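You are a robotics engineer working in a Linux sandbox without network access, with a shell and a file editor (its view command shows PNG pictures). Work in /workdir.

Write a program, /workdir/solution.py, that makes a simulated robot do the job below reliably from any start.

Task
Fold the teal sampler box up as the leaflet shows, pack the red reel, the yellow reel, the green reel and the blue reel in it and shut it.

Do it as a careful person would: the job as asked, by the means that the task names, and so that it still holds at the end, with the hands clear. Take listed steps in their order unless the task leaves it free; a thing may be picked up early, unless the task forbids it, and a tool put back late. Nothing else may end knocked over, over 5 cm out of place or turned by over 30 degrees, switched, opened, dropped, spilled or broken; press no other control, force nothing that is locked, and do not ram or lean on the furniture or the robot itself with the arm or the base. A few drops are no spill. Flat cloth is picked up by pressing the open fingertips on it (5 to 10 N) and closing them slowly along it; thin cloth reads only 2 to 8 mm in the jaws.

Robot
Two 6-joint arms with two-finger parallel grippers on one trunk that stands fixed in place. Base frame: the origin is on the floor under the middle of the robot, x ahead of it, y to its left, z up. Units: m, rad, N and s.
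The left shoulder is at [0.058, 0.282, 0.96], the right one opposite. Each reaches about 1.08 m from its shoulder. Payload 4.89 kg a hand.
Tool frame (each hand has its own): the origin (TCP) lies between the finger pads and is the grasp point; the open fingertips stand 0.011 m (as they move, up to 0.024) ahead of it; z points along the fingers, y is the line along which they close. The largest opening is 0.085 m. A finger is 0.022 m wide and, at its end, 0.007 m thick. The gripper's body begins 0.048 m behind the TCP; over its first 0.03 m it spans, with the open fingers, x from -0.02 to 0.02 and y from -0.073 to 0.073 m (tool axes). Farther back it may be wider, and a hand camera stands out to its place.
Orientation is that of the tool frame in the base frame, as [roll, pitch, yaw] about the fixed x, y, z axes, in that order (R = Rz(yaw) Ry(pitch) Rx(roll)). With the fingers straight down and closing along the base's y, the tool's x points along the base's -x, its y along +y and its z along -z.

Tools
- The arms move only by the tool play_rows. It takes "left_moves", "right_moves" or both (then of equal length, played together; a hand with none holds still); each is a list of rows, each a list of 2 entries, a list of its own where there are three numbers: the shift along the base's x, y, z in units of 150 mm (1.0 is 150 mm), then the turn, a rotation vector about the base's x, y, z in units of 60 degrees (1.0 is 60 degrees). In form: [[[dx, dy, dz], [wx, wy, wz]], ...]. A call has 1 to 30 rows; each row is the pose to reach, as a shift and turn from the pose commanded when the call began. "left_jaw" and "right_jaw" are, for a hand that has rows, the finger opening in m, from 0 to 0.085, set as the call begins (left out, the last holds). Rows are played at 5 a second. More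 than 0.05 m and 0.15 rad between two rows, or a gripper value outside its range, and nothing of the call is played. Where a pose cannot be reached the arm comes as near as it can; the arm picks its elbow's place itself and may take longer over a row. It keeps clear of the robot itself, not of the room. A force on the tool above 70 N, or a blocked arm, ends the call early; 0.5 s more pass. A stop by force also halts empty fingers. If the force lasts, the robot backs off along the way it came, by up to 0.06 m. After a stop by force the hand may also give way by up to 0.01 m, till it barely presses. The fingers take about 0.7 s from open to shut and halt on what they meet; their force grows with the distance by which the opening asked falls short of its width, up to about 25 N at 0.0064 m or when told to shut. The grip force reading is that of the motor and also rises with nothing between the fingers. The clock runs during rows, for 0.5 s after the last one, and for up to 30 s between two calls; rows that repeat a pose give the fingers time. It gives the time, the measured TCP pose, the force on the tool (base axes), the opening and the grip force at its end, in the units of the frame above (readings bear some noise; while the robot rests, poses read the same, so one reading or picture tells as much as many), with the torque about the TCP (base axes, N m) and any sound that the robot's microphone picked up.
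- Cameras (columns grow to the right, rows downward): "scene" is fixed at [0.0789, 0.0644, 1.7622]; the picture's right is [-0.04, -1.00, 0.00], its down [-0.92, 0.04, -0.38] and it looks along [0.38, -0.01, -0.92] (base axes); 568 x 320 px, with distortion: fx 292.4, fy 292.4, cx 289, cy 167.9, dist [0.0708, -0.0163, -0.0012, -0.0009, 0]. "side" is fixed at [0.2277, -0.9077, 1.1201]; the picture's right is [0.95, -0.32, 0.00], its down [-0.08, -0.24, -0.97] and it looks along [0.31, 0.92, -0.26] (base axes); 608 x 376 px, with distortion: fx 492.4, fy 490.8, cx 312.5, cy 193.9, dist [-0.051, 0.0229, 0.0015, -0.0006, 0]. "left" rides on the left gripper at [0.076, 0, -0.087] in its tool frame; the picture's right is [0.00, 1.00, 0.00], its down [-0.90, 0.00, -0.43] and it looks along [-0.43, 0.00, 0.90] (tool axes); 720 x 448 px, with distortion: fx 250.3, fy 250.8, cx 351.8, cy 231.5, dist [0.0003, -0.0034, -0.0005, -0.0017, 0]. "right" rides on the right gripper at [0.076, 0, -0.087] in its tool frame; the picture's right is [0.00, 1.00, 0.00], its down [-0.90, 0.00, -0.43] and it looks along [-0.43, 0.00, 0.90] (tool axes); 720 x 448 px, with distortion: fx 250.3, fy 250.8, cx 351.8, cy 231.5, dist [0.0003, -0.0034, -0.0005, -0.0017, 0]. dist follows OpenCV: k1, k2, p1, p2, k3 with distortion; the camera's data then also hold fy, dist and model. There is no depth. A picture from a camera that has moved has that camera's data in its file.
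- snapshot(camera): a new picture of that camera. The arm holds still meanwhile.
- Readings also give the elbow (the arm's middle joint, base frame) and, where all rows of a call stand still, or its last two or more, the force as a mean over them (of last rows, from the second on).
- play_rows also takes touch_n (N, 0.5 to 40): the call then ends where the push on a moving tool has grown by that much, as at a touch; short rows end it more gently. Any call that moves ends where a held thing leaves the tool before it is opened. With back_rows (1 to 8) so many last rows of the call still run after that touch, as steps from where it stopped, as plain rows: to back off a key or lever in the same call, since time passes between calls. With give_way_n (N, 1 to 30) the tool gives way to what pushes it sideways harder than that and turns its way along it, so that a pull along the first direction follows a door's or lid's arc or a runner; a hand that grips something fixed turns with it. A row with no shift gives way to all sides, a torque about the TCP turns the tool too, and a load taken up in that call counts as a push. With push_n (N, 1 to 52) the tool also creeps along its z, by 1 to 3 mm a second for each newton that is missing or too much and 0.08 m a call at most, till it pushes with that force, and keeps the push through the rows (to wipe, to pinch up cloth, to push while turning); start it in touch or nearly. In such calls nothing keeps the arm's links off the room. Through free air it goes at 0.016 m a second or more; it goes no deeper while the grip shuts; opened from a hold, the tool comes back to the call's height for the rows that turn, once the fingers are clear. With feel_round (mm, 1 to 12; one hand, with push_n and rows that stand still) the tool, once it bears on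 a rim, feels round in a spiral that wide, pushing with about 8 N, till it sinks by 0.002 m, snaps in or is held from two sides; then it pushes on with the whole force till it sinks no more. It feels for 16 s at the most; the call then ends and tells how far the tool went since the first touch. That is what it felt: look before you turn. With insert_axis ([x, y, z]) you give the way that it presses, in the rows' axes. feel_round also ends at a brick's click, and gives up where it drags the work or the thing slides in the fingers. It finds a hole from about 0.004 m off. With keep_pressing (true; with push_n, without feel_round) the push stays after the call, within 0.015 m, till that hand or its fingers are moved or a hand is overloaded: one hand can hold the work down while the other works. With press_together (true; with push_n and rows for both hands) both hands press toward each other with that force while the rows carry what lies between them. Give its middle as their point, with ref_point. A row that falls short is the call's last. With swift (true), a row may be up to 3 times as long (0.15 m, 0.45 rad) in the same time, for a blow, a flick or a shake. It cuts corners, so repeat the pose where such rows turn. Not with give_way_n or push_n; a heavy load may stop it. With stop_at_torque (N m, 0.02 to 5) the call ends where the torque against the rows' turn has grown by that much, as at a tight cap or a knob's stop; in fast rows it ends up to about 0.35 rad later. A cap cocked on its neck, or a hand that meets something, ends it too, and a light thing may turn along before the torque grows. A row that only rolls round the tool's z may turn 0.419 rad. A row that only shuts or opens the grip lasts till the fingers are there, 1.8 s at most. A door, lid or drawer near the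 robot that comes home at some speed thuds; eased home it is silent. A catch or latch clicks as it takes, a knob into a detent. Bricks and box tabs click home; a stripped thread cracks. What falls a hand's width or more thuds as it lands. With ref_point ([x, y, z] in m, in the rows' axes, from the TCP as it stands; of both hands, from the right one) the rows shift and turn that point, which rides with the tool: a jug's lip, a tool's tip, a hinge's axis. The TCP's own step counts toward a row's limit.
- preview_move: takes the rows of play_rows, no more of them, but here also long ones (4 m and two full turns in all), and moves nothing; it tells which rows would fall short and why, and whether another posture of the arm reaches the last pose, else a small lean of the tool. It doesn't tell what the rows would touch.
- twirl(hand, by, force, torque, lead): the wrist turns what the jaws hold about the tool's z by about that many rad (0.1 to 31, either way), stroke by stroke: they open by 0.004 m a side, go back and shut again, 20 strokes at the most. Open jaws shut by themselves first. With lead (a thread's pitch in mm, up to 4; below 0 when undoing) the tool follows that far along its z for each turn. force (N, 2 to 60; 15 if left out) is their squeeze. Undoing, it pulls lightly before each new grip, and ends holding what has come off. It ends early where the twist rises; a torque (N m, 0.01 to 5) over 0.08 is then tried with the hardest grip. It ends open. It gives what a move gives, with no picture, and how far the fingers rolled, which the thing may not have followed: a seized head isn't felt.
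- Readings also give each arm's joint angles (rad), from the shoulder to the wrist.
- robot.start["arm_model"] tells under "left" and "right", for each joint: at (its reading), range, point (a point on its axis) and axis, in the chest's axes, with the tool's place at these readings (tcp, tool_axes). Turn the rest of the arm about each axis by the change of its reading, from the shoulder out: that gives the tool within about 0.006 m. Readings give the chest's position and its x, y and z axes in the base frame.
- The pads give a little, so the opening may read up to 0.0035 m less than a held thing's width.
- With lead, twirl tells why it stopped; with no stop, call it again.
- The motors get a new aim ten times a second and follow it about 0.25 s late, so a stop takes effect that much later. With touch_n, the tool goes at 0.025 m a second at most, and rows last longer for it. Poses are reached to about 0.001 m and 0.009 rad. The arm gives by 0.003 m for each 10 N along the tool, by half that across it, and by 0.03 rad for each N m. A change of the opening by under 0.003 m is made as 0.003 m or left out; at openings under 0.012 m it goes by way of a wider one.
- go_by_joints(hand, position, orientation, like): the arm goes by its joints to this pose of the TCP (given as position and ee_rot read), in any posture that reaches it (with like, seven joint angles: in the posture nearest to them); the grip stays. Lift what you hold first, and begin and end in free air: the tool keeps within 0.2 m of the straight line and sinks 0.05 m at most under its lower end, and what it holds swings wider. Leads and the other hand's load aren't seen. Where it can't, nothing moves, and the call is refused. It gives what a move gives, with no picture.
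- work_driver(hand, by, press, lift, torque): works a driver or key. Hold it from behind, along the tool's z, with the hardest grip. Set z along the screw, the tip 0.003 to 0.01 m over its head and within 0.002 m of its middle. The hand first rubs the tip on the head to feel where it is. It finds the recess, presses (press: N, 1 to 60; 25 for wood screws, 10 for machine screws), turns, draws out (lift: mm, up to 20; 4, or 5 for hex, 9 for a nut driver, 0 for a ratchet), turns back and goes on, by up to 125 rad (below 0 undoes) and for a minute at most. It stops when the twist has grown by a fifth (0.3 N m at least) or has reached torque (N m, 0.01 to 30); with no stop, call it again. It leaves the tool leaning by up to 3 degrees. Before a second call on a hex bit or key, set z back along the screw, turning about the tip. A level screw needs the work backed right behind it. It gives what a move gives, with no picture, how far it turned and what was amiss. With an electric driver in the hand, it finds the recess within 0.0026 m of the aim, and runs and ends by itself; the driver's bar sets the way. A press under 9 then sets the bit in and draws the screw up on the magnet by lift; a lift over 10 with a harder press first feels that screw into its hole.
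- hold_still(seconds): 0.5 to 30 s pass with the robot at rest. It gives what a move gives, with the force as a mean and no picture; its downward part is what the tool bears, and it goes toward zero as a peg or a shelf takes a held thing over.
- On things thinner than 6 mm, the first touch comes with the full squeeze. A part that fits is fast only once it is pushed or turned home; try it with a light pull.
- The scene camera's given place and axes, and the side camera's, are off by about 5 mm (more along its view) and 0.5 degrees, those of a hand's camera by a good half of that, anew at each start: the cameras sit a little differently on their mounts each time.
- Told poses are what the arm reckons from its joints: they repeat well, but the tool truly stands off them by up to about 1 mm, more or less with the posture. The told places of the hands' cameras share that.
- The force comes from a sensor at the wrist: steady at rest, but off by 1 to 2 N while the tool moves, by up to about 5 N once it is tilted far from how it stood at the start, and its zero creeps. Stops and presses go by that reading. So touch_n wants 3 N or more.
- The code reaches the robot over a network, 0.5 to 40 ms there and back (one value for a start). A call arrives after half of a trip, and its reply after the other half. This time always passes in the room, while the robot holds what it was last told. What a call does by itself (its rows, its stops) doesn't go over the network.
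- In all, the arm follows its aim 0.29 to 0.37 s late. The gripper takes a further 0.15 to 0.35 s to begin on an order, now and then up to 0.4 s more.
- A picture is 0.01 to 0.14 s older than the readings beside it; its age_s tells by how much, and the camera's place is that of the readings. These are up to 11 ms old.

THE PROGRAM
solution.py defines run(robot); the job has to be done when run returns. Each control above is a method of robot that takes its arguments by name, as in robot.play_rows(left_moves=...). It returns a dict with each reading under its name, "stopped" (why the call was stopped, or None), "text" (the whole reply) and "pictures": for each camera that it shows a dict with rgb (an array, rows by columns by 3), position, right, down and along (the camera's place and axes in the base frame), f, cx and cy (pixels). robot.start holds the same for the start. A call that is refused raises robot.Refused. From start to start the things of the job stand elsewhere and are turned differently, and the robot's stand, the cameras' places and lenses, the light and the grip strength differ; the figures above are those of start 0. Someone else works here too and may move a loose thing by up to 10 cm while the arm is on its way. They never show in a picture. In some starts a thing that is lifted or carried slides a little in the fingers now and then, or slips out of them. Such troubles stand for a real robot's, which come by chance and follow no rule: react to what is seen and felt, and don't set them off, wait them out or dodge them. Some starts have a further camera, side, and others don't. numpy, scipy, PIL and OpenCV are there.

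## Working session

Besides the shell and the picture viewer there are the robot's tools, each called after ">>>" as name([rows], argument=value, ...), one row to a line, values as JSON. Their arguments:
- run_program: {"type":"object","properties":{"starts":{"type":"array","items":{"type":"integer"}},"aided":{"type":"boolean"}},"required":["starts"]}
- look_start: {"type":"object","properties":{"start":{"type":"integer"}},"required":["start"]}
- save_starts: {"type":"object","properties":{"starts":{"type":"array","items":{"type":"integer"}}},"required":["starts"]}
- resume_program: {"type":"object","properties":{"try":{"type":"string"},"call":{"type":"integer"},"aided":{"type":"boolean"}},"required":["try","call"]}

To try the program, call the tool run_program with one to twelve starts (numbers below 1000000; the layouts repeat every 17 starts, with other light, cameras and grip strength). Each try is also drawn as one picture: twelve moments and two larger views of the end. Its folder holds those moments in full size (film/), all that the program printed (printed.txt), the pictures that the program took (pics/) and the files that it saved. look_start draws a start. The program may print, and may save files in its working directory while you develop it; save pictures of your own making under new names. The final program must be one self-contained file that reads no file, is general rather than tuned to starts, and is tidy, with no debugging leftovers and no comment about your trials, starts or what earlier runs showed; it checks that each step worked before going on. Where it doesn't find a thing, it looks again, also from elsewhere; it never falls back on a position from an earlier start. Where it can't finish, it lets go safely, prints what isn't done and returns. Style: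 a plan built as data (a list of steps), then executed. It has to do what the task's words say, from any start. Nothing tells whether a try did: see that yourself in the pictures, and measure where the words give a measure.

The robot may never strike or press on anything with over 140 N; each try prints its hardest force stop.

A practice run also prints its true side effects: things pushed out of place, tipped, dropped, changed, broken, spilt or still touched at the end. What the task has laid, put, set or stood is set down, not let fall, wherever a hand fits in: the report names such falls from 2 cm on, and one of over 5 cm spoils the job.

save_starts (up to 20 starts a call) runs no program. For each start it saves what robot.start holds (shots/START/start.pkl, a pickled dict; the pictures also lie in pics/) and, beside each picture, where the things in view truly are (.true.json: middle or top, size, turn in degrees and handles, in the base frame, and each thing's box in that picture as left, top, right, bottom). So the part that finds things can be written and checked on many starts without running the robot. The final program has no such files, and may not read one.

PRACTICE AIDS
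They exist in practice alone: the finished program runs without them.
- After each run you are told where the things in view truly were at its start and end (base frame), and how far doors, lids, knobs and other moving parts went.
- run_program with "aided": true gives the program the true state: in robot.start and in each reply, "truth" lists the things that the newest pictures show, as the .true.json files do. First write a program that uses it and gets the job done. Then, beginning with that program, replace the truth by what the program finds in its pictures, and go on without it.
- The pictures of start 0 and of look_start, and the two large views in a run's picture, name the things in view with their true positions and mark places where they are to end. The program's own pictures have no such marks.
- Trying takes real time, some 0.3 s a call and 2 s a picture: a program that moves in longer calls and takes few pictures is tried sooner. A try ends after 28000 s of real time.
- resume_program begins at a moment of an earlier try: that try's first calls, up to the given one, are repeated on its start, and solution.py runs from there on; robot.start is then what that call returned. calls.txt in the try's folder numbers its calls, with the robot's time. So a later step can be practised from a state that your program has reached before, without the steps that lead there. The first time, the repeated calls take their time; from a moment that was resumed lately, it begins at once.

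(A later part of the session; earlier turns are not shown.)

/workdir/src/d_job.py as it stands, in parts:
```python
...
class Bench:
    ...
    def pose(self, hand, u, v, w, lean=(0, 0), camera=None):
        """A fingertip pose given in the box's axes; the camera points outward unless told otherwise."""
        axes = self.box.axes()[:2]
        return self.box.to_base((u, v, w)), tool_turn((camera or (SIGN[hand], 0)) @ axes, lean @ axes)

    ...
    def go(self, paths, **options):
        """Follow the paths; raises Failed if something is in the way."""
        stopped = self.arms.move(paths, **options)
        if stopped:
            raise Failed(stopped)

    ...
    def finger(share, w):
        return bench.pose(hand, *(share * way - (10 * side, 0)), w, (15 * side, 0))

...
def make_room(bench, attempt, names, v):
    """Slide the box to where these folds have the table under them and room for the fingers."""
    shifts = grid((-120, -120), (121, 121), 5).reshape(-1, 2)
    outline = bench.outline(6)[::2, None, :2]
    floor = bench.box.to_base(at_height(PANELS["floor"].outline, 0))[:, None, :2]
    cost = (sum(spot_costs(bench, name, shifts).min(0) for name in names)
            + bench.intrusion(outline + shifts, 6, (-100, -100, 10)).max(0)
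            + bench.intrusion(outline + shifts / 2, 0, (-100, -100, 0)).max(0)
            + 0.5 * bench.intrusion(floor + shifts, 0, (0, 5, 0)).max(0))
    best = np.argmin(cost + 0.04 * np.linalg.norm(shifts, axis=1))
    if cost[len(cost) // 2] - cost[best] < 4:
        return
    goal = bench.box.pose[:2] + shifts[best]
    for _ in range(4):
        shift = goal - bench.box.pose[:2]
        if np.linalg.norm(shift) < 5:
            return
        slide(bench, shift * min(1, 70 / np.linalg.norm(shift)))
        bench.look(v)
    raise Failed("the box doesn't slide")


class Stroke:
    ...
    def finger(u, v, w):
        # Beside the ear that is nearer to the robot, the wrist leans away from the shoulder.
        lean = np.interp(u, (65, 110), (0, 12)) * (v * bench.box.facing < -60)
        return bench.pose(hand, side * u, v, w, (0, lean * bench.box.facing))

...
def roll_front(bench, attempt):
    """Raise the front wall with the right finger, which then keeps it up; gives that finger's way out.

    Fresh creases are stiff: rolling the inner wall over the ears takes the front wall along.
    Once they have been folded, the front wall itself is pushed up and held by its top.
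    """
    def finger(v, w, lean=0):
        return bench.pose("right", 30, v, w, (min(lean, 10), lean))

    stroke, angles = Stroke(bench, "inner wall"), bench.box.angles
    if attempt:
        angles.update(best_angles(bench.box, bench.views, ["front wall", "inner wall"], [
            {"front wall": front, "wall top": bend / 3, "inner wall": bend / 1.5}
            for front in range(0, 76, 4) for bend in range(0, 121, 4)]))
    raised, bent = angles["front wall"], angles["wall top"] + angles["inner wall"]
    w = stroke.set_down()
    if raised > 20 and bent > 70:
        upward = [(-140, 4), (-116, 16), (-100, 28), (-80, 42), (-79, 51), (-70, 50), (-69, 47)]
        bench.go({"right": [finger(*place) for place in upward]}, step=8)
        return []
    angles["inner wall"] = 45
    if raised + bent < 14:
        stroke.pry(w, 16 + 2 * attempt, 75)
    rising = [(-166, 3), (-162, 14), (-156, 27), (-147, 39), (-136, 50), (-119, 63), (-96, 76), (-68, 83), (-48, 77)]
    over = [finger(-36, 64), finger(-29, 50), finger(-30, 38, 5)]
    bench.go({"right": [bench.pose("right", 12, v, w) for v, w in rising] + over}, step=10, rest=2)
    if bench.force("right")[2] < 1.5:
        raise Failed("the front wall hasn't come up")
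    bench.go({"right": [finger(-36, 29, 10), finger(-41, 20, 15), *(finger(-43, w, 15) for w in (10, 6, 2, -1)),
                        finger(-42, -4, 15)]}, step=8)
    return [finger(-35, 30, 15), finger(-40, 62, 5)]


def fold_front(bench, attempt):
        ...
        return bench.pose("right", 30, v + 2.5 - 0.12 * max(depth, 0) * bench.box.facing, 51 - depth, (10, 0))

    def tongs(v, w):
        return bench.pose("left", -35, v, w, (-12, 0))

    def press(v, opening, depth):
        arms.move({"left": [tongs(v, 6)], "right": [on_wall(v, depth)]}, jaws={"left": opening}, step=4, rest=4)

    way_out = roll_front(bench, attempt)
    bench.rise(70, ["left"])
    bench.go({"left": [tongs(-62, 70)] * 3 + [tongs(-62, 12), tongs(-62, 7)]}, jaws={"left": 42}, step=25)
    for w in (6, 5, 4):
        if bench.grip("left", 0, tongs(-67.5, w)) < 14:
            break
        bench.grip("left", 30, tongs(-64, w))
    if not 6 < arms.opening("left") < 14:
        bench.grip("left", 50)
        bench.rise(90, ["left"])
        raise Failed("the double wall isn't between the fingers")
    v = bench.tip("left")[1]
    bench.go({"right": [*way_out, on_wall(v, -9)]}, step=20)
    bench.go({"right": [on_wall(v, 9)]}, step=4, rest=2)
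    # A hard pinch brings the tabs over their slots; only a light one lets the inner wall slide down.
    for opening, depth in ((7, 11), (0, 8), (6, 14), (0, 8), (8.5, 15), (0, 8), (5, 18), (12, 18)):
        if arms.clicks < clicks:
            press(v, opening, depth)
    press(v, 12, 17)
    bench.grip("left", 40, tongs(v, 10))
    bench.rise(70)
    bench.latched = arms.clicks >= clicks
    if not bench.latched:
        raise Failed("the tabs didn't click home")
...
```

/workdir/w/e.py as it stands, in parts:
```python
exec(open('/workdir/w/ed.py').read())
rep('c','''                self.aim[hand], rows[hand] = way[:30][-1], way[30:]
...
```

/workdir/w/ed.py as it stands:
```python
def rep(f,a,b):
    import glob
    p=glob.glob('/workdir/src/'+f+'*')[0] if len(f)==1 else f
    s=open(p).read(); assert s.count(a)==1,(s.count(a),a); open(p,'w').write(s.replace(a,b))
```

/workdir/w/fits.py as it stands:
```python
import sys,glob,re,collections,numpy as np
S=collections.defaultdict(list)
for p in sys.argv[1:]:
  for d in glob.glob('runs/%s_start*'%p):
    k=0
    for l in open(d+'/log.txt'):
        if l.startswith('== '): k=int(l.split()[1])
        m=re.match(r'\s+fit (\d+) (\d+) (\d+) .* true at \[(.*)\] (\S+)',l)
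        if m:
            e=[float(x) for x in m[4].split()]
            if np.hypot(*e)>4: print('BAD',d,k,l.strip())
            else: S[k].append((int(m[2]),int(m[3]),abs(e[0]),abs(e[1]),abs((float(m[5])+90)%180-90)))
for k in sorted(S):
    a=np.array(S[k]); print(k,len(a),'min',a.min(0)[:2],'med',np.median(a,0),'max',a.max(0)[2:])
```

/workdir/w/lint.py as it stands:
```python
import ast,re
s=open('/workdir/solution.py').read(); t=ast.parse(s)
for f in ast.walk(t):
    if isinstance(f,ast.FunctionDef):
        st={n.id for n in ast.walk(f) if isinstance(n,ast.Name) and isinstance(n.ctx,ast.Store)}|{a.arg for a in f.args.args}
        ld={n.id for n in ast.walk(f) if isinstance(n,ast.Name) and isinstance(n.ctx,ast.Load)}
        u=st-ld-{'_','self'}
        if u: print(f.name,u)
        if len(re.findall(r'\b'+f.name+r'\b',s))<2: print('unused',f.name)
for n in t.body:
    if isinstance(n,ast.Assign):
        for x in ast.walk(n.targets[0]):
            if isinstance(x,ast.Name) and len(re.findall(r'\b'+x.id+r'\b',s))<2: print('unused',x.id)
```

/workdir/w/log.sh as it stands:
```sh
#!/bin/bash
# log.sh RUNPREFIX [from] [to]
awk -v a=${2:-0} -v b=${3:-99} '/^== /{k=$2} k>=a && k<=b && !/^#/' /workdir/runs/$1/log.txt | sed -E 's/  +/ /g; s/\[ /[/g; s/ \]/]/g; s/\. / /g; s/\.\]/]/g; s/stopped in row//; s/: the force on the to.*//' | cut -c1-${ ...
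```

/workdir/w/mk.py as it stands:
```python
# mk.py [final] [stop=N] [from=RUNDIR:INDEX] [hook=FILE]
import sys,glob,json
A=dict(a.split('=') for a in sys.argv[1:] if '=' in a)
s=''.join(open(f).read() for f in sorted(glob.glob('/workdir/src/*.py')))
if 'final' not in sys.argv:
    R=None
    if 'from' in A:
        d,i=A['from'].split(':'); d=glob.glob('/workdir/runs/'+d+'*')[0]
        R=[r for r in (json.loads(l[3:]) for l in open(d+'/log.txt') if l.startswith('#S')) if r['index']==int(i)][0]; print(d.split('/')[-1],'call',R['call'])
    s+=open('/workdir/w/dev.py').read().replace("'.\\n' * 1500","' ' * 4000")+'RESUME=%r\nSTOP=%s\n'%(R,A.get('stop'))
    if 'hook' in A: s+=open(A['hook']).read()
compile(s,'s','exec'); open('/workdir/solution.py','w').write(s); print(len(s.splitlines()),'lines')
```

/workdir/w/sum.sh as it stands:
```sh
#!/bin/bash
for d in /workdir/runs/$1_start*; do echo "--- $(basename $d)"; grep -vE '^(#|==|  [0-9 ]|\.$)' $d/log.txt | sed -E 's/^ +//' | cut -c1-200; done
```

```bash
cd /workdir; bash w/sum.sh 051; python3 w/fits.py 051 | tail -20; for d in runs/051_start*; do echo "$d: $(grep -c 'press:' $d/log.txt) presses; clicks at: $(grep click $d/log.txt | grep -v '^#' | awk '{print $2}' | tr '\n' ' ') NEAR: $(grep -o 'NEAR.*' $d/log.txt | tr '\n' ' ')"; done
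```

```text
--- 051_start2000
DONE 431.6
--- 051_start2001
make room for the walls: the box doesn't slide
DONE 468.8
--- 051_start2002
DONE 436.2
--- 051_start2003
pack the blue reel: the reel slipped out of the fingers
DONE 458.7
--- 051_start2004
DONE 437.0
--- 051_start2005
DONE 466.2
--- 051_start2006
DONE 438.5
--- 051_start2007
DONE 449.1
--- 051_start2008
pack the green reel: the reel has been moved
DONE 472.3
--- 051_start2009
DONE 448.6
--- 051_start2010
DONE 424.5
--- 051_start2011
DONE 430.8
0 36 min [248. 150.] med [6.09e+02 3.23e+02 4.00e-01 6.00e-01 1.50e-01] max [1.9 1.6 0.6]
1 12 min [254. 131.] med [2.615e+02 1.885e+02 2.000e-01 5.500e-01 1.000e-01] max [0.8 1.5 0.5]
2 12 min [198. 118.] med [2.04e+02 1.68e+02 6.50e-01 5.00e-01 2.00e-01] max [1.1 1.5 0.5]
3 12 min [139. 109.] med [144.   160.     0.35   0.5    0.2 ] max [1.2 1.5 0.6]
4 12 min [142.  90.] med [145.5  159.5    0.35   0.45   0.2 ] max [1.1 1.2 0.6]
5 12 min [130.  90.] med [147.   159.5    0.5    0.5    0.25] max [1.7 1.  0.5]
6 12 min [149. 127.] med [1.825e+02 1.600e+02 6.000e-01 1.050e+00 1.500e-01] max [1.5 2.4 0.5]
7 21 min [148. 121.] med [178.  163.    0.6   1.    0.2] max [1.6 2.2 0.8]
8 12 min [145. 129.] med [173.   145.5    0.45   1.05   0.25] max [1.5 2.3 0.9]
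9 12 min [109. 111.] med [142.   136.     0.55   1.05   0.3 ] max [1.5 2.8 0.7]
10 12 min [75. 73.] med [114.    78.     0.5    1.25   0.3 ] max [1.3 2.4 0.4]
11 12 min [67. 35.] med [103.    36.     0.35   0.65   0.3 ] max [0.9 1.4 0.8]
14 1 min [86. 36.] med [86.  36.   0.1  0.6  0.3] max [0.1 0.6 0.3]
15 1 min [91. 37.] med [91.  37.   0.3  0.9  0.5] max [0.3 0.9 0.5]
16 12 min [65. 34.] med [100.5   36.     0.3    0.8    0.35] max [1.2 1.5 0.8]
runs/051_start2000: 6 presses; clicks at: press:980  NEAR: 
runs/051_start2001: 2 presses; clicks at: press:980  NEAR: NEAR20 
runs/051_start2002: 6 presses; clicks at: press:980  NEAR: NEAR19 
runs/051_start2003: 6 presses; clicks at: press:980  NEAR: NEAR20 
runs/051_start2004: 4 presses; clicks at: press:980  NEAR: NEAR19 
runs/051_start2005: 6 presses; clicks at: press:980  NEAR: 
runs/051_start2006: 2 presses; clicks at: press:980  NEAR: 
runs/051_start2007: 6 presses; clicks at: press:980  NEAR: NEAR20 
runs/051_start2008: 6 presses; clicks at: press:980  NEAR: NEAR20 
runs/051_start2009: 4 presses; clicks at: press:980  NEAR: 
runs/051_start2010: 2 presses; clicks at: press:980  NEAR: NEAR20 
runs/051_start2011: 4 presses; clicks at: press:980  NEAR: NEAR20 
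```

```bash
cd /workdir && cat w/l2.sh; bash w/l2.sh 051_start2001 1 1 | cut -c1-200; echo; bash w/l2.sh 051_start2000 6 6 | cut -c1-230 | tail -22
```

```text
W=${W:-220} bash /workdir/w/log.sh $1 $2 $3 | sed -E 's/[RYGB]=\([^)]*\) //g; s/[lr][fb]e=[0-9.]* //g'
== 1 make room for the walls call 12 t 19.6
 13 slide:783 r[189.8 0.1 124.8] F[-0.6 0.8 -0] l[10.4 -0.1 9.6] F[0 0.4 0.6] 
 14 slide:784 l[-25.7 63.6 10.2] F[-0.1 0.6 0.2] box=(389,-97,746,-103,0) 
 15 hover:640 l[-84.6 0 125.2] F[-0.7 0.3 0.3] r[85.2 -0.2 124.7] F[-1.1 -0.1 -0.6] 
 fit 17 254 182 [389.8 -97.3 346.9] 745.6 true at [-0.1 -0.8] -0.1
 reels 4 rygb 
 18 slide:783 r[189.6 0 124.5] F[0.2 0.5 -0.5] l[9.8 0.4 9.6] F[0.4 -0.5 -0.1] 
 19 slide:784 l[-13.3 33.5 9.9] F[1 0.6 -0.1] box=(412,-90,746,-104,0) 
 20 hover:640 l[-84.8 0 125.1] F[-0.1 -0.3 -0.1] r[84.4 -0.2 124.8] F[0.3 -0.2 0] 
 fit 22 258 172 [412.7 -90.5 346.3] 745.6 true at [-0.3 -0.8] 0.3
 reels 4 rygb 
 23 slide:783 r[189.6 0.3 125.2] F[0.5 -0.1 -0.4] l[10.1 0.1 10.4] F[0.9 0.2 0.3] 
 24 slide:784 l[-1.8 12.5 10] F[1 0.4 0] box=(421,-86,746,-104,0) 
 25 hover:640 l[-85 -0.3 125.5] F[-0.1 -0.2 0.5] r[84.8 -0.5 124.9] F[-0.6 0.2 -0] 
 fit 27 262 194 [421.5 -86.4 346.1] 745.6 true at [-0.2 -0.6] 0.1
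 reels 4 rygb 
 28 slide:783 r[189.6 -0.1 125.2] F[0.8 -0.3 -0.8] l[10.3 -0.3 10.3] F[1.6 0.2 -0.1] 
 29 slide:784 l[4.5 4.6 9.9] F[1.1 0.3 -0.5] box=(424,-84,746,-104,0) 
 30 hover:640 l[-85.3 -0.3 125.3] F[-0.2 0.4 -0.2] r[84.7 -0.5 124.3] F[0.6 0.2 0.4] 
 fit 32 263 183 [425.2 -84.5 345.9] 745.6 true at [-0.2 -1.3] -0.1
 reels 4 rygb 
make room for the walls: the box doesn't slide
 33 hover:640 l[-84.9 -30 124.7] F[1 -0.3 -0.5] r[85.1 -29.6 125.2] F[0.7 -0.7 -0.4] 
 fit 35 270 198 [425.4 -84.4 345.9] 745.6 true at [-0 -1.5] -0.1
 reels 4 rygb 

 70 pry:849 r[12.1 -173.4 0.1] F[-0.3 -1.8 -0.8] 
 71 pry:851 r[12.6 -171.9 0.1] F[0.9 -13.7 2.3] 
 72 pry:856 r[12.9 -142.7 40.4] F[6.1 -8.8 13.6] iw=64.4 wt=6.6 
 73 pry:859 r[12.2 -175.5 2.2] F[-0.5 -0 0.6] iw=29.3 wt=1.5 
 74 roll_front:960 r[30.2 -30.5 39] F[-0.5 -0.1 2.7] fw=90.6 iw=99.4 ls=85.0 rs=84.4 wt=14.5 
 75 roll_front:963 r[30.3 -41 4.4] F[-0.1 -1.7 23.9] iw=124.6 ls=86.8 rs=86.7 wt=33.0 
 76 rise:632 l[-42.4 23 69.9] F[-0.1 0.4 -0.2] 
 77 fold_front:984 l[-35 -62.2 7.2] F[0.7 0.5 0.7] o41.7 
 78 grip:625 l[-35.5 -69.5 6.6] F[-0.1 -1.1 1.9] o9.5 iw=122.3 wt=56.9 
 79 fold_front:994 r[30.1 -67.8 59.6] F[0.3 -0.1 -0.5] box=(460,-103,747,-87,0) iw=121.0 wt=58.3 
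 80 fold_front:995 r[30.3 -66.9 51.8] F[2.6 -2.6 26.1] iw=119.8 ls=87.8 rs=87.8 wt=59.7 
 81 press:980 l[-35.4 -68 5.3] F[0.5 6.9 0.2] o9.5 r[30.1 -66.4 50.8] F[2.7 -2.8 29.1] iw=109.0 wt=71.2 
 82 press:980 l[-35.5 -68.5 5.5] F[2.7 5.6 0.1] o9.5 r[30 -66.7 50.9] F[2.2 -2.7 21.8] 
 83 press:980 l[-35.5 -68.5 5.2] F[0.3 5.5 0.1] o9.5 r[29.9 -66.5 50.5] F[1.5 -3.5 36.3] iw=106.6 wt=73.7 
 84 press:980 l[-35.4 -68.6 5.4] F[0.3 4.5 0.1] o9.5 r[29.8 -66.8 50.6] F[2.4 -2.5 21.7] 
 85 press:980 l[-35.3 -69.4 6.6] F[0.7 1.6 0.6] o10.1 r[29.9 -66.1 49.6] F[1.6 -3.4 36] iw=95.6 ls=89.0 rs=89.0 wt=85.0 heard: click, click 
 86 press:980 l[-35.3 -69.7 6.1] F[0.4 0.8 -0] o12.3 r[29.9 -65.9 49.2] F[2.5 -1.3 40.6] iw=91.3 wt=89.3 
 87 grip:625 l[-35.6 -69.8 10.3] F[0.3 0.6 0.4] o40.3 box=(459,-101,746,-86,0) 
 88 rise:632 l[-35.8 -70.1 69.5] F[-0.2 0.6 -0.4] o40.3 r[29.7 -66.5 70] F[0.2 -0.7 -0.2] fw=89.3 wt=88.2 
 89 hover:640 l[-85.7 99.8 124.8] F[0 0.5 0.3] r[85.1 100 124.5] F[0.3 0.6 0] 
 fit 91 188 160 [460.3 -100.9 4.1] 745.0 true at [1 -2.4] 0.1
 reels 3 rygb 
```

```bash
cd /workdir && bash w/l2.sh 051_start2003 15 15 | cut -c1-200
```

```text
== 15 pack the blue reel call 188 t 367.2
 189 take_reel:1122 l[-191.8 11.3 80.5] F[0 -0.2 0.5] o57.6 r[229.9 -29.9 124.5] F[-0.6 -0 0.1] 
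 top [462 1.6 761.3] [461.9 1.5 761.3]
 191 take_reel:1130 l[-191.7 11.2 40.1] F[0.4 0 0.6] o57.6 
 192 touch:621 l[-191.3 11.4 9.3] F[0 -0.2 0.4] o57.6 
 193 grip:625 l[-191.8 11.2 9.8] F[-0.5 -0.8 0.5] o43.7 
 194 take_reel:1135 l[-191.4 11.5 80.3] F[-0.4 -0.3 -0] o19.6  4 (left hand): the held thing left 
pack the blue reel: the reel slipped out of the fingers
 195 rise:632 l[-191.5 11.5 169.7] F[0 0.1 -0.2] o19.6 r[230 -29.9 169.2] F[-0.1 -0 -0.3] 
 196 hover:640 l[-85.5 -30.2 124.5] F[-0.1 0 0.1] r[85.2 -30.5 124.8] F[-0.3 -0.2 0.1] 
 fit 198 91 37 [402.8 -181.5 345.5] 745.3 true at [-0.3 -0.9] -0.5
 reels 2 rybg 
 199 hover:640 l[-221.7 -35.1 159.9] F[-0.5 -0.2 -0.1] r[-56.8 8.2 159.7] F[-0.4 0.3 0.2] 
 202 hover:640 l[-268.2 25.9 160.3] F[0.5 -0.1 0.5] r[-45.2 83.3 159.8] F[0.4 -0.4 -0.1] 
 seek blue 0.07 [473.7 21 761.3] [-0.23, 0.17, 0.96] (477, 17, 761, 0)
 reels 7 rybg 
 205 take_reel:1122 l[-211.5 22.4 80.3] F[0.1 0.4 -0.1] o58.3 r[229.6 -30.1 159.6] F[-0.8 0.1 0.2] 
 top [477.4 17.5 762.8] [477.8 17.9 762.8]
 207 take_reel:1130 l[-212.1 22 41.4] F[-0.1 0.3 -0] o58.3 
 208 touch:621 l[-211.7 23 10.6] F[-0.1 0.5 0.1] o58.3 
 209 grip:625 l[-211.7 22.8 10.7] F[0.3 0.3 -0.5] o43.2 
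 210 take_reel:1135 l[-211.3 19.6 80] F[-0.2 0.3 -0.9] o43.2 
 211 pack_reel:1154 l[-33.3 31.7 80] F[-0.6 0.1 -0.5] o43.2 
 212 touch:621 l[-32.5 32.2 12.8] F[0.7 0.7 0.8] o43.2  20 (left hand)
 213 grip:625 l[-32.5 32.1 13] F[0.2 0.3 0.4] o53.6 
 214 rise:632 l[-32.9 32 79.6] F[0.1 -0 -0.5] o53.6 
 top [442.1 -157.6 764.3] [443.1 -158.8 764.3]
```

```bash
cd /workdir && for d in runs/051_start*; do echo "$(basename $d): $(grep -E 'fold_front:995|press:' $d/log.txt | sed -E 's/.*press:980 l[^o]*(o[0-9.]+) r\[[^]]* ([0-9.]+)\] F\[[^]]* ([0-9.]+)\]/\1 w\2 F\3/; s/.*fold_front:995 r\[[^]]* ([0-9.]+)\] F\[[^]]* ([0-9.]+)\]/w\1 F\2/; s/ (ls|rs|lfe|rfe|lbe|rbe|fw|box)=[^ ]*//g; s/heard: //' | tr '\n' '|')"; done
```

```text
051_start2000: w51.8 F26.1 iw=119.8 wt=59.7  |o9.5 w50.8 F29.1 iw=109.0 wt=71.2  |o9.5 w50.9 F21.8   |o9.5 w50.5 F36.3 iw=106.6 wt=73.7  |o9.5 w50.6 F21.7  |  85 press:980 l[-35.3 -69.4   6.6] F[0.7 1.6 0.6] o10.1 r[ 29.9 -66.1  49.6] F[ 1.6 -3.4 36. ] iw=95.6 wt=85.0  click, click |o12.3 w49.2 F40.6 iw=91.3 wt=89.3  |
051_start2001: w51.7 F25.9 iw=118.9 wt=60.5  |o9.7 w49.8 F27.8 iw=100.6 wt=79.9  click, click |o11.9 w48.9 F41.1 iw=91.7 wt=89.0  |
051_start2002: w52.1 F25.9 iw=119.7 wt=59.7  |o9.6 w50.9 F28.8 iw=110.9 wt=69.1  |o9.6 w50.9 F21.3   |  89 press:980 l[-35.4 -68.6   5.4] F[-1.1  5.2 -0.8] o9.6 r[ 29.7 -65.   50. ] F[ 3.4  0.1 35.2] iw=104.6 wt=75.7  |o9.3 w50.2 F21.2   |o9.6 w49.3 F35.2 iw=94.8 wt=85.7  click, click |o11.9 w48.8 F38.3 iw=89.7 wt=90.8  |
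051_start2003:   85 fold_front:995 r[ 30.3 -66.7  51.6] F[ 1.8 -1.2 29. ] iw=120.1 wt=59.3  |o9.2 w50.8 F32.6 iw=112.3 wt=67.7  |o9.2 w50.8 F23.6   |o9.2 w50.2 F39.6 iw=106.9 wt=73.3  |o9.2 w50.3 F21.1 iw=105.9 wt=74.4  |  90 press:980 l[-35.  -69.5   6. ] F[ 0.5  1.1 -0.5] o10.0 r[ 29.8 -65.5  49. ] F[ 1.4  1.9 36.3] iw=93.4 wt=87.2  click, click |o12.4 w48.4 F41.3 iw=87.5 wt=93.1  |
051_start2004:   81 fold_front:995 r[ 29.9 -66.6  51.7] F[ 2.  -1.7 25. ] iw=119.8  |o9.5 w50.2 F27.3 iw=102.8 wt=77.6  |o9.5 w50.3 F19.3 iw=101.8 wt=78.8  |  84 press:980 l[-34.9 -68.8   5. ] F[ 0.3  1.9 -0.8] o9.5 r[ 29.4 -66.2  50. ] F[ 2.3 -1.1 32.9] iw=100.5 wt=80.0  click, click |o12.1 w49.1 F38.6 iw=92.8 wt=87.8  |
051_start2005: w52.2 F25.3 iw=119.5 wt=59.9  |  86 press:980 l[-35.5 -68.5   6.1] F[2.4 4.9 0.3] o9.6 r[ 30.  -65.5  51.1] F[-0.2 -1.4 28. ] iw=113.4 wt=66.5  |o9.6 w51.1 F20.2 iw=112.5 wt=67.5  |  88 press:980 l[-35.6 -68.9   5.7] F[2.4 5.2 0.3] o9.6 r[ 29.8 -65.5  50.7] F[ 0.5 -2.4 35. ] iw=109.9 wt=70.3  |o9.6 w50.7 F20.2 iw=109.0 wt=71.2  |o9.6 w49.5 F34.3 iw=95.5 wt=85.2  click, click |  91 press:980 l[-35.1 -69.8   6.5] F[ 0.4 -0.2  0.2] o11.7 r[ 29.7 -65.   49. ] F[-1.9  0.8 36.5] iw=90.9 wt=89.7  |
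051_start2006:   81 fold_front:995 r[ 30.1 -66.6  52. ] F[ 3.  -2.2 27.9] iw=120.1 wt=59.3  |o9.6 w49.9 F30.6 iw=100.6 wt=79.9  click, click |o12.1 w49.2 F42.6 iw=91.9 wt=88.7  |
051_start2007: w52.4 F22.7 iw=119.5 wt=59.9  |o9.6 w51.2 F25.7 iw=114.1 wt=65.7  |o9.6 w51.2 F20.8   |o9.6 w50.7 F31.3 iw=109.6 wt=70.5  |o9.6 w50.7 F18.5  |o9.9 w49.8 F31.6 iw=97.3 wt=83.2  click, click |o12.3 w49.3 F35.7 iw=92.2 wt=88.3  |
051_start2008: w52.2 F23.7 iw=119.9 wt=59.6  |o9.6 w51.4 F26.8 iw=115.5 wt=64.2  |o9.6 w51.3 F21.4   |o9.6 w51.1 F32.4 iw=113.2 wt=66.7  |o9.6 w51.1 F19.1   |o9.6 w49.8 F31.7 iw=97.7 wt=82.7  click, click |o12.5 w49.3 F36.2 iw=92.5 wt=88.1  |
051_start2009:   85 fold_front:995 r[ 30.1 -65.8  51.5] F[ 2.3  0.5 26. ] iw=119.4 wt=60.0  |o9.6 w50.7 F29.2 iw=108.7 wt=71.5  |o9.6 w50.7 F21.7   |o9.6 w49.7 F33.6 iw=100.6 wt=79.8  click, click |o12.1 w48.9 F38.1 iw=91.7 wt=88.9  |
051_start2010: w51.8 F29.5 iw=119.0 wt=60.4  |  91 press:980 l[-35.5 -68.6   5.7] F[1.7 4.3 0.5] o9.7 r[ 29.8 -66.   50. ] F[ 0.5  0.3 31.4] iw=100.1 wt=80.4  click, click |o12.0 w48.3 F42.2 iw=86.9 wt=93.7  |
051_start2011:   81 fold_front:995 r[ 29.4 -66.9  51.7] F[ 2.8 -2.3 28. ] iw=119.4 wt=60.0  |  82 press:980 l[-35.2 -68.6   5.3] F[-0.   5.3 -0.2] o9.6 r[ 29.6 -66.5  50.3] F[ 1.9 -0.3 29. ] iw=103.5 wt=76.8  |o9.6 w50.3 F20.3 wt=77.7  |o9.6 w49.9 F35.6 iw=100.7 wt=79.8  click, click |o11.6 w49.2 F41.2 iw=92.1 wt=88.5  |
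```

```bash
cd /workdir && cat w/h6.py; grep -v '^#' runs/050_start1008/log.txt | sed -E 's/[RYGB]=\([^)]*\) //g; s/[lr][fb]e=[0-9.]* //g; s/ +/ /g' | cut -c1-210 | head -40
```

```text
_run = run
def run(robot):
    global RESUME, STOP
    RESUME = dict(index=6, call=91, pose=[426, -85, -13], table=745, angles={**dict.fromkeys(PANELS, 0.0), 'inner wall': 45, **{h + n: 87 for h in HANDS for n in (' side', ' front ear', ' back ear')}},
                  mounts=MOUNTS, borders=[([0, -1], 200), ([-1, 0], -210), ([1, 0], 720)], reels={}, packed={}, latched=False, jaw={'left': 40, 'right': 0})
    STOP = 7
    PLAN[6] = Step('retry', lambda b, a: (b.look(-30), fold_front(b, a + 1))[1], (), 1)
    _run(robot)
MOUNTS = {'left': [-3.9899731522503554, 0.32605779040409777, -3.604642777404105, -0.07487672750877197, 0.08711900297245291, -0.07857933399577521], 'right': [-0.9364932491632052, 1.1330278424233349, 9.774976198814082, 0.16292039049368942, 0.1077085994400416, 0.0032683589608709564]}
== 6 retry call 92 t 187.9
 93 hover:640 l[-85.4 -29.8 125.4] F[-0.8 0.2 0.2] r[ 85. -31. 125.1] F[ 0. -0. 0.] box=(412,-77,746,-95,0) fw=52.0 iw=70.6 ls=88.3 rs=88.3 wt=40.5 
 fit 95 1 44 [426. -85. -13.] 745.0 true at [ -4.6 -15.4] -8.0
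 96 hover:640 l[-82.8 11. 215.2] F[ 0.6 0. -0. ] r[ 83.4 48.5 215.1] F[-0.3 0.2 0. ] 
 search 0.78 [409.1 -81.9 -4. ] 745.0
 fit 98 128 106 [412.4 -78.3 -4.3] 745.0 true at [-1.2 -0.5] 0.7
 reels 6 ry 
 angle {'front wall': 56, 'wall top': 34.666666666666664, 'inner wall': 69.33333333333333}
 99 set_down:836 r[ 12.4 -177.1 40.1] F[-0.2 -0. 0.4] l[-41.7 24.6 40.4] F[ 0.3 -0.5 0.5] 
 100 touch:621 r[ 11.8 -175.8 0.2] F[-0.2 -0.3 0. ] l[-41.6 24.9 11.6] F[ 0.6 -0.4 0.4] stopped in row 14 (right hand): the force on the t 
 101 hold_down:600 l[-41.8 23.4 6. ] F[-1.7 -1.5 35.4] 
 102 roll_front:953 r[ 30.4 -72.3 49.2] F[ 1. -10. 7.8] fw=90.7 wt=55.2 
 103 rise:632 l[-42. 23.3 69.5] F[ 0.7 -0.4 -0.2] box=(415,-77,746,-94,0) wt=54.3 
 104 fold_front:984 l[-34.4 -57.5 12.8] F[-0.3 19.2 10.6] o42.2 box=(420,-75,746,-93,0) fw=87.1 iw=97.0 ls=89.8 rs=89.8 wt=52.7 NEAR11
 105 grip:625 l[-35. -61.9 12.1] F[-1.1 25.5 9.2] o10.6 fw=90.6 iw=119.4 wt=60.0 NEAR18
 106 fold_front:994 r[ 30.3 -59.3 60.6] F[-0.8 -0.3 -0.2] box=(414,-77,747,-94,1) 
 107 fold_front:995 r[ 30.1 -58.9 46.4] F[ 1.3 4.6 10.5] box=(412,-78,748,-95,1) bw=-1.1 iw=117.8 wt=61.8 
 108 press:980 l[-35.2 -65.1 7.9] F[-0.7 -8.7 6.5] o9.9 r[ 30.2 -58. 45.6] F[ 2.2 6.8 14.4] box=(414,-80,748,-97,1) iw=109.5 wt=70.6 
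 109 press:980 l[-35.1 -65.1 8.1] F[-1.6 -7.3 6.3] o9.9 r[ 30.3 -57.8 45.7] F[1.5 7.5 7.3] 
 110 press:980 l[-35.2 -65.2 7.5] F[ -1.9 -10.4 6. ] o10.3 r[ 30. -58.1 45. ] F[ 1.2 7.2 19.4] iw=103.4 wt=77.0 
 111 press:980 l[-35.1 -64.8 7.8] F[-1.9 -9.1 6.7] o9.9 r[ 30.1 -58.1 45.2] F[1.4 7.7 4.7] 
 112 press:980 l[-35.1 -63.7 5.6] F[ 0.4 -5.3 1. ] o10.6 r[ 29.7 -58.4 44. ] F[ 0.8 4.5 21.6] box=(414,-82,747,-98,1) fw=89.5 iw=96.4 wt=84.2 heard: click, click 
 113 press:980 l[-35.2 -64. 5.5] F[-0.1 -1.4 -0.3] o10.6 r[ 29.7 -58.8 43.9] F[ 1.7 4.5 25.8] 
 114 grip:625 l[-34.8 -62.3 9.8] F[ 0.3 -0.3 -0.2] o40.3 iw=88.1 wt=92.4 
 115 rise:632 l[-35. -62.3 69.9] F[ 0.1 -0.4 -0.4] o40.3 r[ 29.9 -60.3 69.7] F[ 0. -0.3 -0.5] box=(410,-81,747,-98,0) wt=91.0 
 116 hover:640 l[-85.3 100. 124.6] F[-0.3 0.3 -0.1] r[ 85.2 99.7 125.4] F[ 0.1 -0. -0.1] 
 fit 118 118 162 [411.2 -82. -7.9] 745.0 true at [-0.8 -1.3] 0.1
 reels 5 ryg 
DONE 234.1
```

```bash
cd /workdir && python3 - <<'E'
exec(open('/workdir/w/ed.py').read())
rep('d','''    """Raise the front wall with the right finger, which then keeps it up; gives that finger's way out.

    Fresh creases are stiff: rolling the inner wall over the ears takes the front wall along.
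    Once they have been folded, the front wall itself is pushed up and held by its top.
    """''','''    """Raise the front wall with the right finger, which then keeps it up.

    Fresh creases are stiff: rolling the inner wall over the ears takes the front wall along.
    Once they have been folded, the front wall itself is pushed up and held by its top.
    Gives the finger's way out, and the opening that spans both walls.
    """''')
rep('d','''        upward = [(-140, 4), (-116, 16), (-100, 28), (-80, 42), (-79, 51), (-70, 50), (-69, 47)]
        bench.go({"right": [finger(*place) for place in upward]}, step=8)
        return []
''','''        upward = [(-140, 6), (-116, 16), (-100, 28), (-80, 42), (-79, 52), (-71, 51), (-71, 48)]
        bench.go({"right": [bench.pose("right", 32, v, w, (10, 0)) for v, w in upward]}, step=8)
        return [], 80
''')
rep('d','''    return [finger(-35, 30, 15), finger(-40, 62, 5)]
''','''    return [finger(-35, 30, 15), finger(-40, 62, 5)], 42
''')
rep('d','''    way_out = roll_front(bench, attempt)
''','''    way_out, span = roll_front(bench, attempt)
''')
rep('d','''jaws={"left": 42}, step=25)''','''jaws={"left": span}, step=25)''')
rep('d','''((7, 11), (0, 8), (6, 14), (0, 8), (8.5, 15), (0, 8), (5, 18), (12, 18)):''','''((7, 11), (0, 8), (6, 14), (0, 8), (8.5, 15), (0, 8), (7.5, 18), (0, 8), (9, 18)):''')
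rep('d','''    for _ in range(4):
        shift = goal''','''    for _ in range(6):
        shift = goal''')
E
awk 'length>120' src/*.py; python3 w/mk.py hook=w/h6.py
```

```text
1413 lines
```

>>> resume_program(try="044_start1008", call=91, aided=true)

```text
start 1008: the program ran to its end; ended at 225 s after 22 calls; force stops 0; side effects: none; picture: runs/052_start1008/film.png
truly, at the start (base frame, m): teal sampler box middle [0.406, -0.078, 0.746], turned -97.0 degrees; red reel middle [0.332, 0.13, 0.761], turned -52.0 degrees; teal sampler box inside top [0.407, -0.078, 0.748], turned -97.0 degrees; yellow reel middle [0.618, 0.081, 0.761], turned 95.0 degrees; green reel middle [0.422, 0.13, 0.761], turned -91.0 degrees; blue reel middle [0.55, 0.154, 0.761], turned -68.0 degrees; teal sampler box lid middle [0.587, -0.1, 0.746], turned to 0.0 degrees (shut 90.0, open 0.0); teal sampler box back wall middle [0.499, -0.09, 0.746], turned to -0.0 degrees (shut 90.0, open 0.0); teal sampler box right lid wing middle [0.579, -0.194, 0.746], turned to 0.0 degrees (shut 90.0, open 0.0); teal sampler box right back ear middle [0.486, -0.193, 0.746], turned to 0.0 degrees (shut 90.0, open 0.0); teal sampler box left lid wing middle [0.602, -0.008, 0.746], turned to 0.0 degrees (shut 90.0, open 0.0); teal sampler box lid flap middle [0.671, -0.111, 0.746], turned to 0.0 degrees (shut 90.0, open 0.0); teal sampler box left back ear middle [0.511, 0.014, 0.746], turned to 0.0 degrees (shut 90.0, open 0.0); show tray leaflet middle [0.804, 0.475, 0.884], turned -90.0 degrees; corner post middle [0.57, 0.385, 0.768], turned -90.0 degrees; corner post middle [0.57, 0.435, 0.768], turned -90.0 degrees
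truly, at the end (base frame, m): teal sampler box middle [0.432, -0.081, 0.747], turned -92.0 degrees; red reel middle [0.332, 0.13, 0.761], turned -52.0 degrees; teal sampler box inside top [0.434, -0.081, 0.748], turned -92.0 degrees; yellow reel middle [0.609, 0.118, 0.761], turned 73.0 degrees; green reel middle [0.422, 0.13, 0.761], turned -91.0 degrees; blue reel middle [0.55, 0.154, 0.761], turned -68.0 degrees; teal sampler box inner wall middle [0.35, -0.078, 0.794], turned to 70.6 degrees (shut 90.0, open 0.0); teal sampler box wall top middle [0.329, -0.077, 0.783], turned to 40.5 degrees (shut 90.0, open 0.0); teal sampler box right front ear middle [0.36, -0.132, 0.77], turned to 85.2 degrees (shut 90.0, open 0.0); teal sampler box left front ear middle [0.362, -0.023, 0.771], turned to 82.1 degrees (shut 90.0, open 0.0); teal sampler box front wall middle [0.345, -0.077, 0.763], turned to 46.2 degrees (shut 90.0, open 0.0); teal sampler box left side middle [0.435, 0.003, 0.769], turned to 85.0 degrees (shut 90.0, open 0.0); teal sampler box right side middle [0.429, -0.163, 0.769], turned to 88.3 degrees (shut 90.0, open 0.0); teal sampler box left back ear middle [0.505, -0.025, 0.771], turned to 85.5 degrees (shut 90.0, open 0.0); teal sampler box right back ear middle [0.5, -0.14, 0.77], turned to 86.0 degrees (shut 90.0, open 0.0); teal sampler box back wall middle [0.526, -0.084, 0.747], turned to -0.1 degrees (shut 90.0, open 0.0)
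truly, parts that move: teal sampler box lid turns from 90 (shut) to 0 (open) degrees: 0 at the start, 0 to 0 on the way, 0 at the end; teal sampler box back wall turns from 90 (shut) to 0 (open) degrees: -0 at the start, -0.6 to 0.3 on the way, -0.1 at the end; teal sampler box right lid wing turns from 90 (shut) to 0 (open) degrees: 0 at the start, 0 to 0 on the way, 0 at the end; teal sampler box right back ear turns from 90 (shut) to 0 (open) degrees: 0 at the start, 0 to 86.5 on the way, 86 at the end; teal sampler box left lid wing turns from 90 (shut) to 0 (open) degrees: 0 at the start, 0 to 0 on the way, 0 at the end; teal sampler box lid flap turns from 90 (shut) to 0 (open) degrees: 0 at the start, 0 to 0 on the way, 0 at the end; teal sampler box left back ear turns from 90 (shut) to 0 (open) degrees: 0 at the start, 0 to 85.8 on the way, 85.5 at the end; teal sampler box inner wall turns from 90 (shut) to 0 (open) degrees: 70.6 at the start, 70.3 to 77.5 on the way, 70.6 at the end
FAILED 6 retry 224.7
```

```bash
cd /workdir && grep -v '^#' runs/052_start1008/log.txt | sed -E 's/[RYGB]=\([^)]*\) //g; s/[lr][fb]e=[0-9.]* //g; s/ +/ /g' | cut -c1-210 | sed -n 9,40p
```

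```text
 99 set_down:836 r[ 12. -176.6 39.8] F[-0.3 -0.3 0.3] l[-42.1 24.6 40.1] F[ 0. -0.5 0.3] 
 100 touch:621 r[ 11.9 -176.4 0.2] F[-0.2 -0.5 0.2] l[-41.9 24.7 11.4] F[ 0.6 -0.7 -0.1] stopped in row 14 (right hand): the force on the t 
 101 hold_down:600 l[-41.8 23.4 6. ] F[-1.2 -1.9 35.2] 
 102 roll_front:954 r[ 32.3 -72.5 50.4] F[ 2.1 -6.4 6.7] fw=90.6 wt=45.4 
 103 rise:632 l[-41.6 24.1 70.3] F[ 0.3 -0.9 -0.1] box=(428,-78,746,-93,0) fw=76.7 wt=42.1 
 104 fold_front:985 l[-35. -62. 6.8] F[1.2 0.5 0.6] o80.6 fw=74.1 iw=77.5 ls=89.4 rs=89.4 wt=43.1 
 105 grip:625 l[-35.3 -67.6 6.2] F[-0.3 0.8 0.5] o45.2 box=(430,-80,747,-92,0) fw=47.0 ls=85.3 rs=88.5 wt=39.9 
 106 grip:625 l[-34.8 -64.7 6.4] F[-0.1 -3.6 3.2] o45.2 box=(432,-81,747,-92,0) 
 107 grip:625 l[-34.7 -66.4 6.1] F[0.8 2.9 1.8] o45.2 
 108 grip:625 l[-35. -64.8 6.5] F[-0.6 -3.9 5.8] o45.2 
 109 grip:625 l[-34.7 -65.9 6.1] F[0.7 3.5 4.2] o45.2 
 110 grip:625 l[-35. -64.7 6.3] F[ 0.6 -4.5 8.2] o45.2 
 111 grip:625 l[-34.8 -64.5 6. ] F[ 0.3 -0.6 0.5] o49.8 
 112 rise:632 l[-35. -64.5 90. ] F[ 0.6 -0.4 -0.2] o49.8 iw=75.4 wt=41.6 
retry: the double wall isn't between the fingers
 113 rise:632 l[-34.9 -64.4 89.8] F[ 0.8 -0.4 -0.2] o49.8 r[ 32.2 -71.3 80.2] F[-0.4 -0.1 -0.2] iw=70.6 wt=40.5 
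FAILED 6 retry 224.7
```

```bash
cd /workdir && python3 - <<'E'
exec(open('/workdir/w/ed.py').read())
rep('d','''(-80, 42), (-79, 52), (-71, 51), (-71, 48)]''','''(-80, 42), (-77, 50), (-71, 53), (-64, 52), (-65, 43)]''')
E
awk 'length>120' src/*.py; python3 w/mk.py hook=w/h6.py
```

```text
1413 lines
```

>>> resume_program(try="044_start1008", call=91, aided=true)

```text
start 1008: the program ran to its end; ended at 225 s after 24 calls; force stops 0; side effects: none; picture: runs/053_start1008/film.png
truly, at the start (base frame, m): teal sampler box middle [0.406, -0.078, 0.746], turned -97.0 degrees; red reel middle [0.332, 0.13, 0.761], turned -52.0 degrees; teal sampler box inside top [0.407, -0.078, 0.748], turned -97.0 degrees; yellow reel middle [0.618, 0.081, 0.761], turned 95.0 degrees; green reel middle [0.422, 0.13, 0.761], turned -91.0 degrees; blue reel middle [0.55, 0.154, 0.761], turned -68.0 degrees; teal sampler box lid middle [0.587, -0.1, 0.746], turned to 0.0 degrees (shut 90.0, open 0.0); teal sampler box back wall middle [0.499, -0.09, 0.746], turned to -0.0 degrees (shut 90.0, open 0.0); teal sampler box right lid wing middle [0.579, -0.194, 0.746], turned to 0.0 degrees (shut 90.0, open 0.0); teal sampler box right back ear middle [0.486, -0.193, 0.746], turned to 0.0 degrees (shut 90.0, open 0.0); teal sampler box left lid wing middle [0.602, -0.008, 0.746], turned to 0.0 degrees (shut 90.0, open 0.0); teal sampler box lid flap middle [0.671, -0.111, 0.746], turned to 0.0 degrees (shut 90.0, open 0.0); teal sampler box left back ear middle [0.511, 0.014, 0.746], turned to 0.0 degrees (shut 90.0, open 0.0); show tray leaflet middle [0.804, 0.475, 0.884], turned -90.0 degrees; corner post middle [0.57, 0.385, 0.768], turned -90.0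 degrees; corner post middle [0.57, 0.435, 0.768], turned -90.0 degrees
truly, at the end (base frame, m): teal sampler box middle [0.413, -0.078, 0.747], turned -94.0 degrees; red reel middle [0.332, 0.13, 0.761], turned -52.0 degrees; teal sampler box inside top [0.415, -0.078, 0.748], turned -94.0 degrees; yellow reel middle [0.618, 0.081, 0.761], turned 95.0 degrees; green reel middle [0.422, 0.13, 0.761], turned -91.0 degrees; blue reel middle [0.55, 0.154, 0.761], turned -68.0 degrees; teal sampler box left back ear middle [0.487, -0.026, 0.769], turned to 85.7 degrees (shut 90.0, open 0.0); teal sampler box right back ear middle [0.479, -0.139, 0.769], turned to 86.4 degrees (shut 90.0, open 0.0); teal sampler box right side middle [0.408, -0.159, 0.769], turned to 89.5 degrees (shut 90.0, open 0.0); teal sampler box left side middle [0.419, 0.004, 0.769], turned to 89.5 degrees (shut 90.0, open 0.0); teal sampler box back wall middle [0.507, -0.084, 0.747], turned to -0.1 degrees (shut 90.0, open 0.0); teal sampler box left lid wing middle [0.606, 0.003, 0.747], turned to 0.0 degrees (shut 90.0, open 0.0); teal sampler box right lid wing middle [0.593, -0.184, 0.747], turned to 0.0 degrees (shut 90.0, open 0.0); teal sampler box lid middle [0.596, -0.09, 0.747], turned to 0.1 degrees (shut 90.0, open 0.0); teal sampler box right front ear middle [0.342, -0.126, 0.769], turned to 89.6 degrees (shut 90.0, open 0.0); teal sampler box wall top middle [0.345, -0.073, 0.792], turned to 90.6 degrees (shut 90.0, open 0.0)
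truly, parts that move: teal sampler box lid turns from 90 (shut) to 0 (open) degrees: 0 at the start, 0 to 0.1 on the way, 0.1 at the end; teal sampler box back wall turns from 90 (shut) to 0 (open) degrees: -0 at the start, -0.3 to 0.3 on the way, -0.1 at the end; teal sampler box right lid wing turns from 90 (shut) to 0 (open) degrees: 0 at the start, 0 to 0 on the way, 0 at the end; teal sampler box right back ear turns from 90 (shut) to 0 (open) degrees: 0 at the start, 0 to 86.5 on the way, 86.4 at the end; teal sampler box left lid wing turns from 90 (shut) to 0 (open) degrees: 0 at the start, 0 to 0 on the way, 0 at the end; teal sampler box lid flap turns from 90 (shut) to 0 (open) degrees: 0 at the start, 0 to 0 on the way, 0 at the end; teal sampler box left back ear turns from 90 (shut) to 0 (open) degrees: 0 at the start, 0 to 85.8 on the way, 85.7 at the end; teal sampler box inner wall turns from 90 (shut) to 0 (open) degrees: 70.6 at the start, 70.2 to 97 on the way, 88.5 at the end
DONE 225.4
```

```bash
cd /workdir && grep -v '^#' runs/053_start1008/log.txt | sed -E 's/[RYGB]=\([^)]*\) //g; s/[lr][fb]e=[0-9.]* //g; s/ +/ /g' | cut -c1-210 | sed -n 11,40p
```

```text
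 101 hold_down:600 l[-41.8 23.5 6.1] F[-1.6 -2. 35.6] 
 102 roll_front:954 r[ 31.6 -63.8 50.6] F[ 2.1 -2. 20. ] fw=90.6 wt=78.2 
 103 rise:632 l[-41.6 23.7 69.9] F[ 0.7 -0.8 -0.4] wt=83.8 
 104 fold_front:985 l[-35.2 -61.9 7. ] F[ 0.4 -0.4 0.6] o80.6 wt=85.8 
 105 grip:625 l[-35.4 -68.5 6.9] F[-0.2 -0.6 0.9] o18.2 box=(411,-74,746,-91,0) iw=94.6 wt=74.3 
 106 grip:625 l[-34.9 -64.1 6.2] F[ 0.5 -0.6 0.3] o30.4 box=(413,-77,747,-93,0) fw=89.4 iw=96.0 wt=83.0 heard: click, click 
 107 grip:625 l[-35.3 -67.3 5.7] F[ 0.3 -0.9 2.6] o9.1 iw=97.0 
 108 fold_front:995 r[ 30.4 -64.7 60. ] F[-0.5 0.1 -0.3] 
 109 fold_front:996 r[ 30.3 -64.9 49.9] F[ 2.1 -1. 21.8] 
 110 press:981 l[-35.4 -67.6 5.5] F[ 0.5 -0.2 -0. ] o12.5 r[ 30.1 -64.2 49.4] F[ 4.5 -1.1 40.5] fw=90.6 iw=89.9 ls=89.3 rs=89.3 wt=90.7 
 111 grip:625 l[-34.9 -67.2 9.8] F[ 0.7 -0.5 -0.1] o40.3 iw=88.5 wt=92.1 
 112 rise:632 l[-34.9 -67.2 69.5] F[ 0.8 -0.5 -0.1] o40.3 r[ 29.7 -64.5 69.8] F[ 0. -0.2 -0.5] fw=89.3 wt=90.6 
 113 hover:640 l[-85.2 100.3 125.2] F[-0. -0.1 -0.2] r[ 85.6 99.7 124.9] F[ 0. -0.2 0.1] 
 fit 115 118 161 [414.2 -78.1 -3.8] 745.0 true at [-0. -1.2] 0.2
 reels 5 ryg 
DONE 225.4
```

```bash
cd /workdir && python3 w/mk.py final && python3 w/lint.py; awk 'length>120' solution.py; grep -n -i "truth\|open(" solution.py; cp solution.py bak/final_054.py
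```

```text
1319 lines
make_room {'attempt'}
raise_back {'attempt'}
shut_lid {'attempt'}
unused run
```

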